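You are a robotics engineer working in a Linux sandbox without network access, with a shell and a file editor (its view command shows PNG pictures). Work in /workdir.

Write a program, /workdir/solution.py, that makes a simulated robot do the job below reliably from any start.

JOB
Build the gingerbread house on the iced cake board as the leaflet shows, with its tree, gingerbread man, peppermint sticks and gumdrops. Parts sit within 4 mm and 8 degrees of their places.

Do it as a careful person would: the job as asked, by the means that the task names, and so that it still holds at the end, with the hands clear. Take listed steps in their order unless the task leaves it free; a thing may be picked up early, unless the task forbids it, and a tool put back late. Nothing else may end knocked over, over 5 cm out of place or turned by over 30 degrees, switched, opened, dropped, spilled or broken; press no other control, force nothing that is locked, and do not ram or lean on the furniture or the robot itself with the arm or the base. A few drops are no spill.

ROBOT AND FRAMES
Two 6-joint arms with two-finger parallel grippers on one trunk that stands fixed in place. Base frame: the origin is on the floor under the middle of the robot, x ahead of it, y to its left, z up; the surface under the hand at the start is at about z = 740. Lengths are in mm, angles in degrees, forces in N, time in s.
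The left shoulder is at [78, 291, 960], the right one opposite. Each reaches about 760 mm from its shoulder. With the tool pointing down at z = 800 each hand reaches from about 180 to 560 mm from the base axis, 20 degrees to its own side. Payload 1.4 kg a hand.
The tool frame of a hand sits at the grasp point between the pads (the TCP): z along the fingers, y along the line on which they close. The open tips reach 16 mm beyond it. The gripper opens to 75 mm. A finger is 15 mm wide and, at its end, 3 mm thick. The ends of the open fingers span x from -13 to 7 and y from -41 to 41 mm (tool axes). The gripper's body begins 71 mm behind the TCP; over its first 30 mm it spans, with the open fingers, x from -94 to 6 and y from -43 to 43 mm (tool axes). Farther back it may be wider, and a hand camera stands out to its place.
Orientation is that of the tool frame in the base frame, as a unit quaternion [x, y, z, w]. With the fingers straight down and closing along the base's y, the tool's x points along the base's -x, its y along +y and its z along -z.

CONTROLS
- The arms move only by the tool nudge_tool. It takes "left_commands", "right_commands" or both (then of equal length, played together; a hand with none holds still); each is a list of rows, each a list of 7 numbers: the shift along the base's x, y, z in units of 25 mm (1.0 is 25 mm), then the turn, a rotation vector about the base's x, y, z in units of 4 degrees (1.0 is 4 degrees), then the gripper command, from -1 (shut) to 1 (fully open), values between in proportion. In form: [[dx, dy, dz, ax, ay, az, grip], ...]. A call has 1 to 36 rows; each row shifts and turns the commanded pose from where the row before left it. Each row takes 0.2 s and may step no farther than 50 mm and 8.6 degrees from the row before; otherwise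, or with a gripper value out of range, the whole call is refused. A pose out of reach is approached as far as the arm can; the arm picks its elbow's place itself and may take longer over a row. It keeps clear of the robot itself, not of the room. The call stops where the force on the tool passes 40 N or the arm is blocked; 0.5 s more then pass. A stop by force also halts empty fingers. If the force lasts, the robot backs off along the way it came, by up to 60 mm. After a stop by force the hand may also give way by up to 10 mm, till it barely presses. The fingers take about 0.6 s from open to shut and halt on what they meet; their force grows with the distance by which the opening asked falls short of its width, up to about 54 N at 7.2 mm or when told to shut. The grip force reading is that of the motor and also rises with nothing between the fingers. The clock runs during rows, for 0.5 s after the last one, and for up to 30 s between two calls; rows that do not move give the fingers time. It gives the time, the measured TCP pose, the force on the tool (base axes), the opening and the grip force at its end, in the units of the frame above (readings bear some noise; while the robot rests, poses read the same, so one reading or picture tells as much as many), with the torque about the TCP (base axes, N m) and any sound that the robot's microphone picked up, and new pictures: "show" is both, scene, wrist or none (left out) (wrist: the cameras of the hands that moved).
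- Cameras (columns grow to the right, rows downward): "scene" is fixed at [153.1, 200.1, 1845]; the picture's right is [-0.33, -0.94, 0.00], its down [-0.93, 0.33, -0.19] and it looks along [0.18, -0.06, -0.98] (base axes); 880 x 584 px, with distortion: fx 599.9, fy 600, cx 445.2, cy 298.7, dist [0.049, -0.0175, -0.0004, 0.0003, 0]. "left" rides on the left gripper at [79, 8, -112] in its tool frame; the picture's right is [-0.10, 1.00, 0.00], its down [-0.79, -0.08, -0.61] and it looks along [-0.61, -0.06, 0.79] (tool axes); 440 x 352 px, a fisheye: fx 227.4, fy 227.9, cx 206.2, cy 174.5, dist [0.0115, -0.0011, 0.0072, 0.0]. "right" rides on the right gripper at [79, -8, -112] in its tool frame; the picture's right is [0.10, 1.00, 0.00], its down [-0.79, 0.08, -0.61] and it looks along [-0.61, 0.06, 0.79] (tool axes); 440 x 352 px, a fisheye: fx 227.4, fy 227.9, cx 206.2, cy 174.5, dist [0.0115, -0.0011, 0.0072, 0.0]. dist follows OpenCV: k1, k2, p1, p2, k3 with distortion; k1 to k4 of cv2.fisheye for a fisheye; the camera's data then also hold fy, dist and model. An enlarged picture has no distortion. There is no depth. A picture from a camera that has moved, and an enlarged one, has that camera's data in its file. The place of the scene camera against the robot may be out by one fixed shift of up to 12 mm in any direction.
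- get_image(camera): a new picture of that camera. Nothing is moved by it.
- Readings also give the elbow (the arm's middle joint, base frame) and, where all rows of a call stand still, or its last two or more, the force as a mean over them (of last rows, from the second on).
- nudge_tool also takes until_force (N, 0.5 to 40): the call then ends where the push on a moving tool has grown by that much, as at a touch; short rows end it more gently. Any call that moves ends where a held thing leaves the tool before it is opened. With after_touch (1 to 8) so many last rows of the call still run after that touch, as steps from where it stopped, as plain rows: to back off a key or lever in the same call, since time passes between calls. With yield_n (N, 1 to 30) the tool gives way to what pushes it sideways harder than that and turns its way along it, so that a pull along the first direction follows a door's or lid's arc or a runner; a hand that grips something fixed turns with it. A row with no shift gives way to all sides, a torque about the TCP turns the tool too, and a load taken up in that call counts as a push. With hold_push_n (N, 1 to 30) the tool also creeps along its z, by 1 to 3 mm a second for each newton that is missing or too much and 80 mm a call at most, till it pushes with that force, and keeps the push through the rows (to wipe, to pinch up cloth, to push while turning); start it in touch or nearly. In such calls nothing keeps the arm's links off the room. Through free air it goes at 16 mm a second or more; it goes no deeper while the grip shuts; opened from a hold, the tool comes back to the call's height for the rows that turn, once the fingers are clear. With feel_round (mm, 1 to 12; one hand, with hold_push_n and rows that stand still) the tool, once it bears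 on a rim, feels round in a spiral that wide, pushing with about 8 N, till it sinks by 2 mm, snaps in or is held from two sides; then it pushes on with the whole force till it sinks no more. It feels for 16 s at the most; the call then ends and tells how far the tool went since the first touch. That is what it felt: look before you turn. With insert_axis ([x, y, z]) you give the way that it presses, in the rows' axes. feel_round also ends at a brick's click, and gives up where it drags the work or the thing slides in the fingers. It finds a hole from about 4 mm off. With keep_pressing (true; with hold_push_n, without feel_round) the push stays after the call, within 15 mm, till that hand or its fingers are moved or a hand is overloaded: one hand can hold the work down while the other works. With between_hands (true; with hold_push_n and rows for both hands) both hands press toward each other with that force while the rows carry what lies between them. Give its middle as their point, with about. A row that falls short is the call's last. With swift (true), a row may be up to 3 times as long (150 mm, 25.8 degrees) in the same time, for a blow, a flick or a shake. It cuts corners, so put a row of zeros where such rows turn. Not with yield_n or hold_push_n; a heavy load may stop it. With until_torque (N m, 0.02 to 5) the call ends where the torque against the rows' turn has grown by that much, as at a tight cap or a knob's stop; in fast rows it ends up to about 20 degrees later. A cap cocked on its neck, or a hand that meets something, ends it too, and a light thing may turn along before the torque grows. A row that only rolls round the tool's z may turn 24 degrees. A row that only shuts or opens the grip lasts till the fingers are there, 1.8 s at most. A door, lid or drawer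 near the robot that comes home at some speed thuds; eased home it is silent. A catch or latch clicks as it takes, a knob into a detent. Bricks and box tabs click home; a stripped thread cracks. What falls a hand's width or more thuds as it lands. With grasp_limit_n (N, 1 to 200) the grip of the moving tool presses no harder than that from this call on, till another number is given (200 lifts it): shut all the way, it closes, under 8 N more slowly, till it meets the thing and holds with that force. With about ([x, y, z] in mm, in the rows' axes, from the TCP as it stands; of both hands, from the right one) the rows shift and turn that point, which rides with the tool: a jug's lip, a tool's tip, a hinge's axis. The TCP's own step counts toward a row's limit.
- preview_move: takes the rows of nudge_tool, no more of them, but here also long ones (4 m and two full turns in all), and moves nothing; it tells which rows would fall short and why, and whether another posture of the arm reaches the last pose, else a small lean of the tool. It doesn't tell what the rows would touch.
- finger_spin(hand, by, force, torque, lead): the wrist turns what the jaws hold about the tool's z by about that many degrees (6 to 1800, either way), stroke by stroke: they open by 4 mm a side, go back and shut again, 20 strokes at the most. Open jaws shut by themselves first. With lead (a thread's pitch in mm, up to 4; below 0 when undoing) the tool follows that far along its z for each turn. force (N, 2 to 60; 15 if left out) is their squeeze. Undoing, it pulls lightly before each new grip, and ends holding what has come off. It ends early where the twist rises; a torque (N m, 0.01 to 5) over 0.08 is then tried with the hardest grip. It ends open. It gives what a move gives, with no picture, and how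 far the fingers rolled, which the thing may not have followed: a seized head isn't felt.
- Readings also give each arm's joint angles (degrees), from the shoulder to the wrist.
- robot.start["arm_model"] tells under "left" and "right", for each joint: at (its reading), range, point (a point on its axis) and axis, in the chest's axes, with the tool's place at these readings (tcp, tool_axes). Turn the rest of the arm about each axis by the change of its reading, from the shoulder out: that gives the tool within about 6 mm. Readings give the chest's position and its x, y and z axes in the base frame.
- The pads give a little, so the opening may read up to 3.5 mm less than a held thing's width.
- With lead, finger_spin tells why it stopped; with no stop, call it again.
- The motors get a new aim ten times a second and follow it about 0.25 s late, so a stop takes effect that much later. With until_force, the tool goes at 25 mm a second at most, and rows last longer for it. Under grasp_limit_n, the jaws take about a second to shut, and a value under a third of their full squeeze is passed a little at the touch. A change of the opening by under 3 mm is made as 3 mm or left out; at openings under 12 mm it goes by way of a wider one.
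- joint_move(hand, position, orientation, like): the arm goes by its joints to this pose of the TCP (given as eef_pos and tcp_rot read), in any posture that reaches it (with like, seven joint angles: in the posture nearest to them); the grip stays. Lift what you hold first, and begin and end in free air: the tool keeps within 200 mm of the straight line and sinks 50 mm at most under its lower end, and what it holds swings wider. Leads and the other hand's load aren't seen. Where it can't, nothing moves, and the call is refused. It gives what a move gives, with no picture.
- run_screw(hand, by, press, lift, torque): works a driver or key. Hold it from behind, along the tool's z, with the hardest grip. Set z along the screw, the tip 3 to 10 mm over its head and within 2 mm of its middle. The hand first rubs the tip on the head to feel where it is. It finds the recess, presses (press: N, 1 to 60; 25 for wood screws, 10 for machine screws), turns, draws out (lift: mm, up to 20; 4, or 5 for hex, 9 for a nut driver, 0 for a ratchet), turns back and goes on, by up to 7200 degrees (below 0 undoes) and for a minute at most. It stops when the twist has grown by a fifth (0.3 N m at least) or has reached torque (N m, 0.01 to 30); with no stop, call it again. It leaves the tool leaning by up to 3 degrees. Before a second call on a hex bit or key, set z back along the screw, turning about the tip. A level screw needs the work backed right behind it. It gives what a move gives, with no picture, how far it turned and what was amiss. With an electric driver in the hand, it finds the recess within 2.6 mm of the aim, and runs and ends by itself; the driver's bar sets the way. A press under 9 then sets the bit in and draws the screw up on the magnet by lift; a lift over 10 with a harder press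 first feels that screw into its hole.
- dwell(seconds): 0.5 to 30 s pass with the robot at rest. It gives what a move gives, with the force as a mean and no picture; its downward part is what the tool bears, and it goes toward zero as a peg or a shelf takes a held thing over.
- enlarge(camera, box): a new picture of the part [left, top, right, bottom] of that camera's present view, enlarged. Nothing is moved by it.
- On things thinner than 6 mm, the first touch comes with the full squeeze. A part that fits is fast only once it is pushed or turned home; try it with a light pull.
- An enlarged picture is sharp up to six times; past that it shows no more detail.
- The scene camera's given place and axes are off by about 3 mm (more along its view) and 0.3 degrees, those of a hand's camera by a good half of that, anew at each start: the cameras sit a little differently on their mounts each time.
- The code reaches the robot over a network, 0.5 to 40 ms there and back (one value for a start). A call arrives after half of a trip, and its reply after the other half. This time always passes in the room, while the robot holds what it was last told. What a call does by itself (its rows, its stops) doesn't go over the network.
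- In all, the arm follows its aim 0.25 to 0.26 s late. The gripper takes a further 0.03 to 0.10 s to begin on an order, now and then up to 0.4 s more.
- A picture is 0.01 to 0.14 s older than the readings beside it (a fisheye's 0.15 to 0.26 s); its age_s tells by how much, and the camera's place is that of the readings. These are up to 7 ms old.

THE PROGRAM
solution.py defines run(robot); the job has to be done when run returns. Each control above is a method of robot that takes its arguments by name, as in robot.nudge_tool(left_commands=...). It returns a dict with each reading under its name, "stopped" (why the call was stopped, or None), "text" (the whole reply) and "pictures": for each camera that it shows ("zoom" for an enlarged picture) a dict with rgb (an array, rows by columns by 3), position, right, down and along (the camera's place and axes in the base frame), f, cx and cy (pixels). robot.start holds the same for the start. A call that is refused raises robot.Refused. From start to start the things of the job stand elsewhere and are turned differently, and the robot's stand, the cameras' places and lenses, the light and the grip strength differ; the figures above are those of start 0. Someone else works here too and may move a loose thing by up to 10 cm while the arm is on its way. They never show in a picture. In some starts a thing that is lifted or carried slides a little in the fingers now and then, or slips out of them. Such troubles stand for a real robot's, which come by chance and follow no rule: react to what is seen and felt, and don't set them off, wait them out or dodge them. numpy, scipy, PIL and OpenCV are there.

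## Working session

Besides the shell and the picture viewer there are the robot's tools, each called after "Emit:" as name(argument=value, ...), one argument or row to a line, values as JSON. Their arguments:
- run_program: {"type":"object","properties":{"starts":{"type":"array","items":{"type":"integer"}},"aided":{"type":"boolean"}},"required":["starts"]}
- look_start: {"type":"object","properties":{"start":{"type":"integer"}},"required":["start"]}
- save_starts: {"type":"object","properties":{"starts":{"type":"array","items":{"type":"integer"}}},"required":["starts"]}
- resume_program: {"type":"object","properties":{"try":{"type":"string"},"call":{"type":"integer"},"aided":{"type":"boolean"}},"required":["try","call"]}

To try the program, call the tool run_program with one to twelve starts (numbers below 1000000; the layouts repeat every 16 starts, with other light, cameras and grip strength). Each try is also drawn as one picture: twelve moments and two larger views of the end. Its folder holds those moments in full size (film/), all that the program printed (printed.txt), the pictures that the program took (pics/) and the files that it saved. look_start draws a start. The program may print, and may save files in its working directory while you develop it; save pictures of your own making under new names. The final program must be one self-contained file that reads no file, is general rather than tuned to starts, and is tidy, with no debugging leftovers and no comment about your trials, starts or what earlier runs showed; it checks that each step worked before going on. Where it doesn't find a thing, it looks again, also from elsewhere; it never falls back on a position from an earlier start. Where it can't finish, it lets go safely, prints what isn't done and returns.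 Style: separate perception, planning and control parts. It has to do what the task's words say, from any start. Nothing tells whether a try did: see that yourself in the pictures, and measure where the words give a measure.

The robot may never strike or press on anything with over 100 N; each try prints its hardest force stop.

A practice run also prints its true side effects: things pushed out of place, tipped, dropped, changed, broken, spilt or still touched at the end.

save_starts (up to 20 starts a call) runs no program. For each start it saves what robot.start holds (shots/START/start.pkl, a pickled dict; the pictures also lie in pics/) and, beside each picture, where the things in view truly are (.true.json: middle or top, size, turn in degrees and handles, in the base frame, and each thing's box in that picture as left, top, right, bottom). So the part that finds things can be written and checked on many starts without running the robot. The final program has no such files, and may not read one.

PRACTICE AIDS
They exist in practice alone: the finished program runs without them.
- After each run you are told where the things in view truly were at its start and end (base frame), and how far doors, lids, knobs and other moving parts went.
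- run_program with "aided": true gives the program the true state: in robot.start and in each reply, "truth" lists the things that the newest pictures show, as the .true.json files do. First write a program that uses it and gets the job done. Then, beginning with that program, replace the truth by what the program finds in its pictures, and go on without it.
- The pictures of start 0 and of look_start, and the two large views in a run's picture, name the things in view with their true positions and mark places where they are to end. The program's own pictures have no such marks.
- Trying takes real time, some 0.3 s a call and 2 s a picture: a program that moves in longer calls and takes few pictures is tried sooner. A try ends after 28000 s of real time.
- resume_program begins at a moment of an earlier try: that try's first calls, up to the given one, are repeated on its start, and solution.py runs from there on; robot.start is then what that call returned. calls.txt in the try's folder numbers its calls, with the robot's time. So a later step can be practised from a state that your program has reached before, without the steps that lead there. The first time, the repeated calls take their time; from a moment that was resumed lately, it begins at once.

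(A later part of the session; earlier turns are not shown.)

View /tmp/v.png

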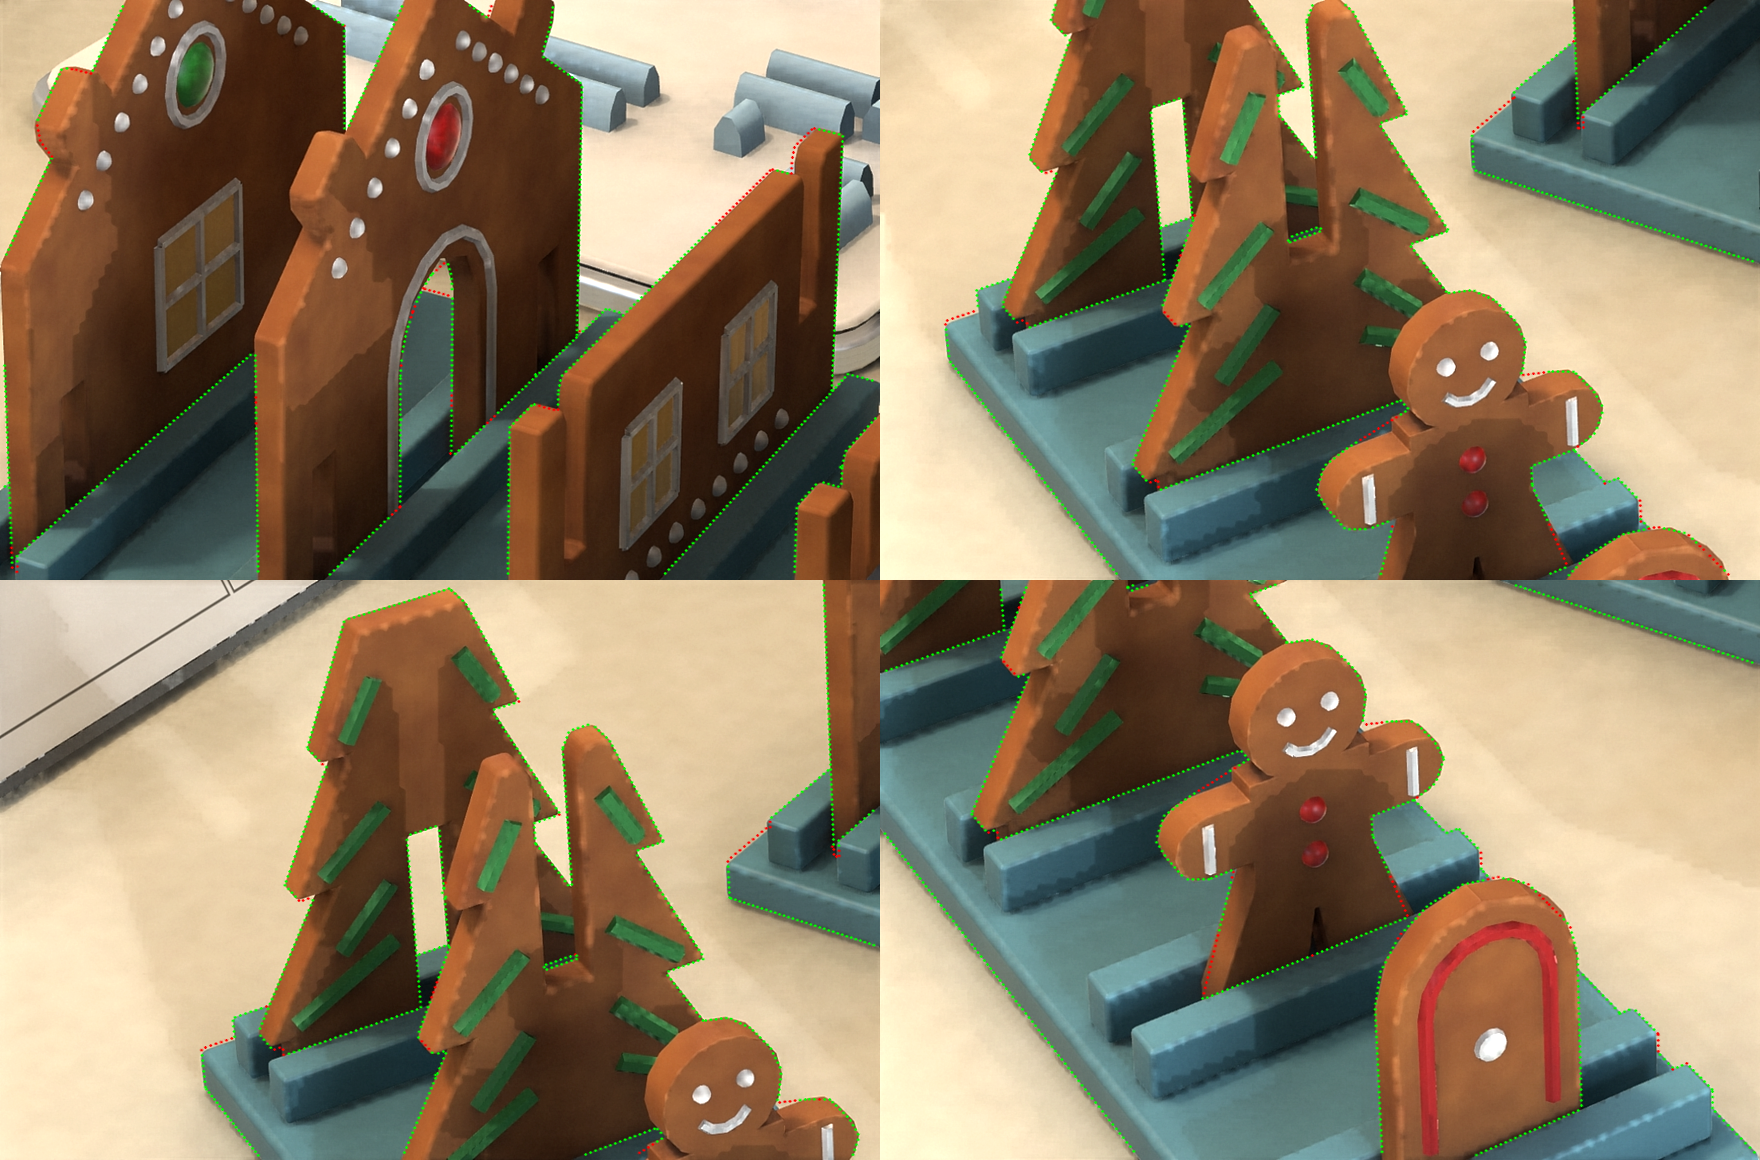

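```bash
cd /workdir; ls; ls dev dev/src runs; wc -l dev/src/* dev/*.py
```

```text
dev
pics
runs
shots
solution.py
start0
dev:
base0.py
calib.pkl
dbg.py
partsP.pkl
parts_param.py
shape.py
src
tools.py
z13.pkl
z5.pkl
z6.pkl

dev/src:
a_geometry.py
b_kit.py
c_vision.py
d_kinematics.py

runs:
002_start0
003_start6
004_start0
005_start13
005_start5
005_start6
006_start1
007_start0
007_start2
007_start9
008_start14
008_start3
  154 dev/src/a_geometry.py
   39 dev/src/b_kit.py
  203 dev/src/c_vision.py
   68 dev/src/d_kinematics.py
   73 dev/base0.py
   13 dev/dbg.py
   42 dev/parts_param.py
   41 dev/shape.py
   24 dev/tools.py
  657 total
```

```bash
cd /workdir/dev; cat src/a_geometry.py src/b_kit.py
```

```text
import cv2
import numpy as np
from scipy.spatial.transform import Rotation

# ======================================================================================
# Geometry: poses (4 x 4, mm) and meshes
# ======================================================================================

X, Y, Z = np.eye(3)


def unit(v):
    v = np.asarray(v, float)
    return v / np.maximum(np.linalg.norm(v, axis=-1, keepdims=True), 1e-12)


def rot_exp(w):
    return cv2.Rodrigues(np.asarray(w, float))[0]


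def rot_log(R):
    return Rotation.from_matrix(R[:3, :3]).as_rotvec()


def pose(R=np.eye(3), p=(0, 0, 0)):
    T = np.eye(4)
    T[:3, :3], T[:3, 3] = R, p
    return T


def shift(x=0.0, y=0.0, z=0.0):
    return pose(p=(x, y, z))


def turn(axis, degrees):
    return pose(rot_exp(axis * np.radians(degrees)))


def inverse(T):
    return pose(T[:3, :3].T, -T[:3, :3].T @ T[:3, 3])


def apply(T, points):
    return np.asarray(points, float) @ T[:3, :3].T + T[:3, 3]


def twist_pose(v):
    return pose(rot_exp(v[3:]), v[:3])


def pose_twist(T):
    return np.r_[T[:3, 3], rot_log(T)]


def gap_between(A, B):
    """Distance (mm) and angle (degrees) between two poses."""
    return np.linalg.norm(A[:3, 3] - B[:3, 3]), np.degrees(np.linalg.norm(rot_log(inverse(A) @ B)))


def yaw_of(T):
    return np.degrees(np.arctan2(T[1, 0], T[0, 0]))


def triangulate(outline):
    """Ear clipping of a counter-clockwise outline; gives triples of indices."""
    def left_of(a, b, c):
        return (b[0] - a[0]) * (c[1] - a[1]) - (b[1] - a[1]) * (c[0] - a[0])

    rest, triples = list(range(len(outline))), []
    while len(rest) > 3:
        for k in range(len(rest)):
            ear = rest[k - 2], rest[k - 1], rest[k]
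            a, b, c = (outline[i] for i in ear)
            inside = (min(left_of(a, b, outline[i]), left_of(b, c, outline[i]), left_of(c, a, outline[i])) > -1e-9
                      for i in rest if i not in ear)
            if left_of(a, b, c) > 1e-9 and not any(inside):
                break
        triples.append(ear)
        rest.remove(ear[1])
    return triples + [tuple(rest)]


class Mesh:
    """Closed surfaces as outward triangles with a material each, and their convex edges."""

    def __init__(self, triangles, material, edges=None):
        self.triangles = np.asarray(triangles, float)
        self.material = np.broadcast_to(material, len(self.triangles))
        self.ends, self.sides, self.edge_material = edges or self._convex_edges()

    def _convex_edges(self):
        t = self.triangles
        normals = unit(np.cross(t[:, 1] - t[:, 0], t[:, 2] - t[:, 0]))
        keys = [[tuple(p) for p in triangle] for triangle in np.round(t, 3) + 0.0]
        owner = {(k[j - 1], k[j]): i for i, k in enumerate(keys) for j in range(3)}
        found = [((a, b), (normals[i], normals[owner[b, a]]), self.material[i]) for (a, b), i in owner.items()
                 if a < b and (b, a) in owner and np.cross(normals[i], normals[owner[b, a]]) @ unit(np.subtract(b, a)) > 0.01]
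        return tuple(np.array(column) for column in zip(*found))

    def moved(self, T):
        return Mesh(apply(T, self.triangles), self.material,
                    (apply(T, self.ends), self.sides @ T[:3, :3].T, self.edge_material))

    def __add__(self, other):
        def both(name):
            return np.concatenate([getattr(self, name), getattr(other, name)])
        return Mesh(both("triangles"), both("material"), (both("ends"), both("sides"), both("edge_material")))


def joined(meshes):
    return sum(meshes[1:], meshes[0])


def prism(outline, low, high, material):
    """An outline in x and y, drawn out along z."""
    outline = np.asarray(outline, float)
    if cv2.contourArea(outline.astype(np.float32), oriented=True) < 0:
        outline = outline[::-1]
    under, over = (np.c_[outline, np.full(len(outline), z)] for z in (low, high))
    triangles = []
    for a, b, c in triangulate(outline):
        triangles += [over[[a, b, c]], under[[c, b, a]]]
    for i in range(len(outline)):
        triangles += [[under[i - 1], under[i], over[i]], [under[i - 1], over[i], over[i - 1]]]
    return Mesh(triangles, material)


def plate(outline, thickness, material):
    """An outline in x and z, drawn out evenly along y."""
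    return prism(outline, -thickness / 2, thickness / 2, material).moved(turn(X, 90))


def block(low, high, material):
    corners = [(low[0], low[1]), (high[0], low[1]), (high[0], high[1]), (low[0], high[1])]
    return prism(corners, low[2], high[2], material)


def lathe(profile, material, sides=16):
    """A closed counter-clockwise profile of (radius, z), turned about z."""
    angles = np.arange(sides) * 2 * np.pi / sides
    rings = [np.c_[r * np.cos(angles), r * np.sin(angles), np.full(sides, z)] for r, z in profile]
    triangles = np.array([t for k in range(len(rings)) for i in range(sides) for t in (
        [rings[k - 1][i - 1], rings[k - 1][i], rings[k][i]], [rings[k - 1][i - 1], rings[k][i], rings[k][i - 1]])])
    area = np.linalg.norm(np.cross(triangles[:, 1] - triangles[:, 0], triangles[:, 2] - triangles[:, 0]), axis=1)
    return Mesh(triangles[area > 1e-6], material)


def mirrored(half):
    """A whole outline from its half with x >= 0."""
    return list(half) + [(-x, z) for x, z in half[::-1] if x > 1e-6]


def arc(x, z, radius, first, last, count):
    return [(x + radius * np.cos(a), z + radius * np.sin(a)) for a in np.radians(np.linspace(first, last, count))]
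from a_geometry import *

# ======================================================================================
# The kit: colours, shapes, and the places that the leaflet gives the parts
# ======================================================================================

TABLE, ICING, BLUE, BROWN, TEAL, RED, GREEN, YELLOW, ORANGE, WOOD, CANDY, SNOW, HAND, UNSURE = range(14)
# ln(red / green), ln(green / blue) and a faint part of the log brightness; only differences count.
CHROMA = np.array([(0.15, 0.36, 0), (0.15, 0.18, 0), (-0.12, 0.0, 0), (0.62, 0.62, 0), (-0.3, 0.0, 0),
                   (1.0, 0.15, 0), (-0.45, 0.6, 0), (0.25, 1.0, 0), (0.9, 1.0, 0), (0.3, 0.5, 0),
                   (0.5, 0.15, 0), (0.12, 0.15, 0), (0.0, 0.0, 0), (0.0, 0.0, 0)])
TRACKED = ~np.isin(np.arange(14), (TABLE, HAND, UNSURE, ICING))
DARK_LEVEL = 5.0
LEAST_STEP = 0.17
EDGE_NOISE = 2.0
FISHEYE_RADIUS = 235

TABLE_Z = 740.0
BOARD_TOP = 10.0


def bead(x, y, length, yaw):
    section = mirrored([(3.5, 0), (3.5, 4), (2.4, 6.8), (0, 8)])
    return plate(section, length, BLUE).moved(shift(x, y) @ turn(Z, yaw + 90))


def board_pieces():
    beads = [(x + s, 25, 80, 90) for x in (-70, 18) for s in (-7, 7)]
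    beads += [(x, 25 + s, 10, 0) for x in (-70, 18) for s in (-66.5, 66.5)]
    beads += [(-48 + s, -47, 26, 90) for s in (-7, 7)] + [(-48, -66.5, 10, 0)]
    beads += [(-99.5, -72.5 + s, 29, 0) for s in (-7, 7)] + [(-99.5 + s, -72.5, 10, 90) for s in (-21, 21)]
    beads += [(93 + a, 45 + s, 18, 0) for a in (-17, 17) for s in (-7, 7)] + [(93 + s, 45, 10, 90) for s in (-31.5, 31.5)]
    pieces = [bead(*b) for b in beads]
    pieces += [lathe([(12, 0), (10, 14), (7.5, 14), (5.75, 10), (5.75, 0)], BLUE).moved(shift(x, -88)) for x in (-55, 3.5)]
    pieces += [lathe([(15.5, 0), (15, 3.5), (13, 3.5), (12, 0)], colour, 20).moved(shift(x, -73))
               for x, colour in ((50, RED), (83.5, GREEN), (117, YELLOW))]
    corners = [p for (sx, sy), a in zip(((1, 1), (-1, 1), (-1, -1), (1, -1)), (0, 90, 180, 270))
               for p in arc(121 * sx, 91 * sy, 14, a, a + 90, 4)]
    return pieces + [prism(corners, -BOARD_TOP, 0, ICING)]
```

```bash
cd /workdir/dev; cat src/c_vision.py src/d_kinematics.py
```

```text
from a_geometry import *
from b_kit import *

# ======================================================================================
# Perception: pictures, and fitting the outlines of known shapes to them
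# ======================================================================================


class Body:
    """A frame whose pose is estimated, relative to its parent; it may carry a mesh."""

    def __init__(self, name, local, mesh=None, parent=None):
        self.name, self.local, self.mesh, self.parent = name, local, mesh, parent

    @property
    def world(self):
        return self.parent.world @ self.local if self.parent else self.local

    def chain(self):
        return [self] + (self.parent.chain() if self.parent else [])

    def attach(self, parent):
        self.local = inverse(parent.world) @ self.world if parent else self.world
        self.parent = parent


class View:
    """One picture, as chroma, with its lens and the Body of the camera that took it."""

    def __init__(self, picture, camera):
        self.camera = camera
        self.rgb = np.asarray(picture["rgb"])
        self.size = np.array(self.rgb.shape[1::-1])
        self.f = np.array([picture["f"], picture.get("fy", picture["f"])])
        self.centre = np.array([picture["cx"], picture["cy"]])
        self.model, self.dist = picture.get("model"), picture.get("dist")
        logs = np.log(cv2.GaussianBlur(self.rgb.astype(np.float32), (0, 0), 0.8) + DARK_LEVEL)
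        self.chroma = np.dstack([logs[..., 0] - logs[..., 1], logs[..., 1] - logs[..., 2], logs.mean(axis=2)])

    def pixels(self, points):
        """Where points in the camera's frame show; nan for those behind it."""
        xy = points[..., :2] / np.where(points[..., 2:] > 1e-3, points[..., 2:], np.nan)
        r = np.maximum(np.linalg.norm(xy, axis=-1, keepdims=True), 1e-9)
        if self.model == "fisheye":
            angle = np.arctan(r)
            xy = xy / r * angle * np.polyval([*self.dist[::-1], 1], angle ** 2)
        elif self.model:
            xy = np.where(r < 1.2, xy * (1 + self.dist[0] * r ** 2 + self.dist[1] * r ** 4), np.nan)
        return xy * self.f + self.centre

    def holds(self, pixels, border=2):
        inside = np.all((pixels > border) & (pixels < self.size - 1 - border), axis=-1)
        if self.model == "fisheye":
            inside &= np.linalg.norm(pixels - self.centre, axis=-1) < FISHEYE_RADIUS
        return inside

    def sample(self, pixels, image=None):
        grid = np.nan_to_num(pixels, nan=-9.0).astype(np.float32)
        return cv2.remap(self.chroma if image is None else image, grid, None, cv2.INTER_LINEAR,
                         borderMode=cv2.BORDER_REPLICATE)


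class Sight:
    """Casts rays from a camera at a set of bodies."""

    def __init__(self, camera, bodies):
        to_camera = inverse(camera.world)
        t = np.concatenate([apply(to_camera @ b.world, b.mesh.triangles) for b in bodies])
        material = np.concatenate([b.mesh.material for b in bodies])
        owner = np.concatenate([np.full(len(b.mesh.material), i) for i, b in enumerate(bodies)])
        normal = np.cross(t[:, 1] - t[:, 0], t[:, 2] - t[:, 0])
        level = np.sum(normal * t[:, 0], axis=1)
        front = (level < -1e-6) & (t[:, :, 2].max(axis=1) > 0)
        t, self.normal, self.level = t[front], normal[front], level[front]
        self.material, self.owner = material[front], owner[front]
        self.walls = [np.cross(t[:, k], t[:, k - 1]).astype(np.float32) for k in range(3)]

    def cast(self, rays):
        """Distance, material and body index of what each unit ray meets first."""
        narrow = rays.astype(np.float32)
        hit = narrow @ self.walls[0].T >= 0
        for wall in self.walls[1:]:
            hit &= narrow @ wall.T >= 0
        ray, face = np.nonzero(hit)
        depth = self.level[face] / np.sum(self.normal[face] * rays[ray], axis=1)
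        order = np.argsort(-depth)
        distance, material, owner = np.full(len(rays), 1e5), np.full(len(rays), TABLE), np.full(len(rays), -1)
        ray, face = ray[order], face[order]
        distance[ray], material[ray], owner[ray] = depth[order], self.material[face], self.owner[face]
        return distance, material, owner


class Outline:
    """Points on the visible outline of one body in one view, and the edges found for them."""

    def __init__(self, view, body, sight, spacing):
        self.view, self.body, mesh = view, body, body.mesh
        T = inverse(view.camera.world) @ body.world
        eye = inverse(T)[:3, 3]
        facing = np.sum(mesh.sides * (eye - mesh.ends[:, :1]), axis=2) > 0
        edges = np.nonzero(facing[:, 0] != facing[:, 1])[0]
        a, b = apply(T, mesh.ends[edges, 0]), apply(T, mesh.ends[edges, 1])
        length = np.linalg.norm(unit(a) - unit(b), axis=1) * view.f[0] / spacing
        marks = np.arange(0.5, length.sum())
        k = np.searchsorted(np.cumsum(length), marks)
        part = ((np.cumsum(length)[k] - marks) / length[k])[:, None]
        points = a[k] * part + b[k] * (1 - part)
        inside = view.holds(view.pixels(points), 4)
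        points, k = points[inside], k[inside]
        out = unit(np.cross(points, (b - a)[k]))
        out *= np.sign(np.sum(out * (mesh.sides[edges[k]].sum(axis=1) @ T[:3, :3].T), axis=1))[:, None]
        rays, reach, pixel = unit(points), np.linalg.norm(points, axis=1), 1 / view.f[0]
        free = sight.cast(unit(rays + 0.3 * pixel * out))[0] > reach - 1.5
        _, within, _ = sight.cast(unit(rays - 2 * pixel * out))
        _, beyond, _ = sight.cast(unit(rays + 3 * pixel * out))
        step = CHROMA[within] - CHROMA[beyond]
        keep = free & (within == mesh.edge_material[edges[k]]) & TRACKED[within] & (beyond != UNSURE)
        keep &= np.linalg.norm(step, axis=1) > LEAST_STEP
        self.points, self.step = apply(inverse(T), points[keep]), step[keep]
        self.rays, self.out = rays[keep], out[keep]
        self.planes, self.weight = self.out, np.zeros(len(self.out))

    def search(self, reach):
        """Looks across each point, up to reach pixels, for the expected step in colour."""
        if not len(self.points):
            return
        pixel, width = 1 / self.view.f[0], 3
        offsets = np.arange(-reach - width, reach + width + 1.0)
        rays = self.rays[:, None] + offsets[None, :, None] * pixel * self.out[:, None]
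        along = np.cross(self.rays, self.out)[:, None] * pixel
        colour = sum(self.view.sample(self.view.pixels(rays + s * along)) for s in (-1.5, 0, 1.5)) / 3
        profile = np.einsum("ntc,nc->nt", colour, self.step / np.sum(self.step ** 2, axis=1, keepdims=True))
        kernel = np.r_[0.7, 1, 0.8, 0, -0.8, -1, -0.7][None] / 2.5
        drop = cv2.filter2D(profile, -1, kernel)[:, width:-width]
        offsets = offsets[width:-width]
        peak = (drop[:, 1:-1] >= drop[:, :-2]) & (drop[:, 1:-1] > drop[:, 2:])
        merit = peak * np.minimum(drop[:, 1:-1], 0.6) * np.exp(-0.5 * (offsets[1:-1] / reach) ** 2)
        n, best = np.arange(len(drop)), merit.argmax(axis=1) + 1
        before, at, after = drop[n, best - 1], drop[n, best], drop[n, best + 1]
        found = offsets[best] + np.clip((before - after) / (2 * (before - 2 * at + after) - 1e-9), -0.5, 0.5)
        self.planes = self.out - (found * pixel)[:, None] * self.rays
        self.weight = np.clip((at - 0.15) / 0.25, 0, 1) * (merit[n, best - 1] > 0)

    def misses(self):
        """How far (pixels) each point lies outside the edge found for it."""
        points = apply(inverse(self.view.camera.world) @ self.body.world, self.points)
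        return np.sum(self.planes * unit(points), axis=1) * self.view.f[0]

    def slopes(self, frame):
        """Change of the misses with a small motion of the body in the given frame's axes."""
        camera = self.view.camera.world
        points = apply(self.body.world, self.points)
        scale = self.view.f[0] / np.linalg.norm(points - camera[:3, 3], axis=1)
        normals = self.planes @ camera[:3, :3].T @ frame[:3, :3]
        return np.c_[normals, np.cross(apply(inverse(frame), points), normals)] * scale[:, None]


class Fit:
    """Adjusts the poses of the free bodies till the outlines of the watched ones match the views.

    free maps a Body to the spread (mm and degrees, in its own axes) of its present pose.
    """

    def __init__(self, views, watched, others, free, reaches=(12, 6, 3)):
        self.free = list(free)
        self.start = [b.local.copy() for b in self.free]
        spread = np.concatenate([np.r_[s[:3], np.radians(s[3:])] for s in map(np.array, free.values())])
        self.prior = np.diag(1 / np.maximum(spread, 1e-6) ** 2)
        bodies = [b for b in dict.fromkeys([*watched, *others]) if b.mesh]
        for reach in reaches:
            sights = {camera: Sight(camera, bodies) for camera in {v.camera for v in views}}
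            self.outlines = [Outline(v, b, sights[v.camera], 5 if reach < 8 else 8) for v in views for b in watched]
            self.outlines = [o for o in self.outlines if len(o.points)]
            for outline in self.outlines:
                outline.search(reach)
            for scale in np.maximum(np.array([0.6, 0.35, 0.2, 0.15]) * reach, 0.8):
                self._step(scale)

    def _step(self, scale):
        offset = np.concatenate([pose_twist(inverse(T) @ b.local) for T, b in zip(self.start, self.free)])
        self.information, pull = self.prior.copy(), self.prior @ offset
        for outline in self.outlines:
            miss = outline.misses()
            weight = outline.weight / (1 + (miss / scale) ** 2) ** 2 / EDGE_NOISE ** 2
            slopes = np.zeros((len(miss), len(offset)))
            for i, body in enumerate(self.free):
                sign = (body in outline.body.chain()) - (body in outline.view.camera.chain())
                if sign:
                    slopes[:, 6 * i:6 * i + 6] = sign * outline.slopes(body.world)
            self.information += slopes.T @ (slopes * weight[:, None])
            pull += slopes.T @ (weight * miss)
        for body, change in zip(self.free, -np.linalg.solve(self.information, pull).reshape(-1, 6)):
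            body.local = body.local @ twist_pose(change)

    def covariance(self, body):
        i = 6 * self.free.index(body)
        return np.linalg.inv(self.information)[i:i + 6, i:i + 6]

    def support(self, body, camera=None, tolerance=1.8):
        """How many outline points of the body lie on an edge, and their share of all its points."""
        chosen = [o for o in self.outlines if o.body is body and camera in (None, o.view.camera)]
        good = sum(int(np.sum((o.weight > 0.3) & (np.abs(o.misses()) < tolerance))) for o in chosen)
        return good, good / max(sum(len(o.points) for o in chosen), 1)
from a_geometry import *

# ======================================================================================
# Kinematics
# ======================================================================================


def rotations(axis, angles):
    c, s = np.cos(angles), np.sin(angles)
    i, j = (axis + 1) % 3, (axis + 2) % 3
    R = np.zeros(np.shape(angles) + (3, 3))
    R[..., axis, axis], R[..., i, i], R[..., j, j], R[..., j, i], R[..., i, j] = 1, c, c, s, -s
    return R


class Linkage:
    """One arm: a turning base, three pitch joints, a side joint and a roll. Angles in radians."""

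    JOINTS = [0, 1, 3, 4, 5, 6]

    def __init__(self, start, hand):
        model = start["arm_model"][hand]
        self.side = 1.0 if hand == "left" else -1.0
        self.limits = np.radians(np.array(model["range"])[self.JOINTS])
        at = np.radians(np.array(model["at"])[self.JOINTS])
        points, axes = (np.array(model[k])[self.JOINTS] for k in ("point", "axis"))
        wrist = points[4] + axes[4] * ((points[5] - points[4]) @ axes[4])
        self.base = np.r_[points[0, :2], points[1, 2]] + np.round(start["chest position"])
        self.neck = np.linalg.norm((points[1] - points[0])[:2])
        self.lengths = np.linalg.norm(np.diff([*points[1:4], wrist], axis=0), axis=1)
        self.crook = at[1] + at[2] - np.arccos((points[3, 2] - points[2, 2]) / self.lengths[1])
        self.wrist_to_tcp = np.array(model["tool_axes"]) @ (np.array(model["tcp"]) - wrist)

    def frames(self, q):
        """The shoulder, elbow, pitch and wrist points, and the pose of the tool, for one or many postures."""
        q = np.asarray(q, float)
        swing = rotations(2, -self.side * q[..., 0])
        pitches = q[..., 1], q[..., 1] + q[..., 2] - self.crook, q[..., 1:4].sum(axis=-1)
        points = [self.base + swing[..., 0] * self.neck]
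        for length, pitch in zip(self.lengths, pitches):
            points.append(points[-1] + length * (swing @ rotations(1, pitch))[..., 2])
        R = swing @ rotations(1, pitches[2]) @ rotations(0, self.side * (np.pi / 2 - q[..., 4])) \
            @ rotations(2, -self.side * q[..., 5])
        T = np.zeros(q.shape[:-1] + (4, 4))
        T[..., :3, :3], T[..., :3, 3], T[..., 3, 3] = R, points[-1] + R @ self.wrist_to_tcp, 1
        return np.stack(points, axis=-2), T

    def tool(self, q):
        return self.frames(q)[1]

    def posture(self, T):
        """Joint angles for one or many tool poses, elbow up; nan where out of reach."""
        R = T[..., :3, :3]
        wrist = T[..., :3, 3] - R @ self.wrist_to_tcp - self.base
        heading = np.arctan2(wrist[..., 1], wrist[..., 0])
        local = rotations(2, -heading) @ R
        pitch = np.arctan2(local[..., 0, 2], local[..., 2, 2]) % (2 * np.pi)
        lean = -np.arcsin(np.clip(local[..., 1, 2], -1, 1))
        roll = np.arctan2(local[..., 1, 0], local[..., 1, 1])
        upper, fore, last = self.lengths
        out = np.hypot(wrist[..., 0], wrist[..., 1]) - self.neck - last * np.sin(pitch)
        up = wrist[..., 2] - last * np.cos(pitch)
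        cosine = (out ** 2 + up ** 2 - upper ** 2 - fore ** 2) / (2 * upper * fore)
        bend = np.arccos(np.where(np.abs(cosine) <= 1, cosine, np.nan))
        shoulder = np.arctan2(out, up) - np.arctan2(fore * np.sin(bend), upper + fore * np.cos(bend))
        elbow = bend + self.crook
        return np.stack([-self.side * heading, shoulder, elbow, pitch - shoulder - elbow,
                         np.pi / 2 - self.side * lean, -self.side * roll], axis=-1)
```

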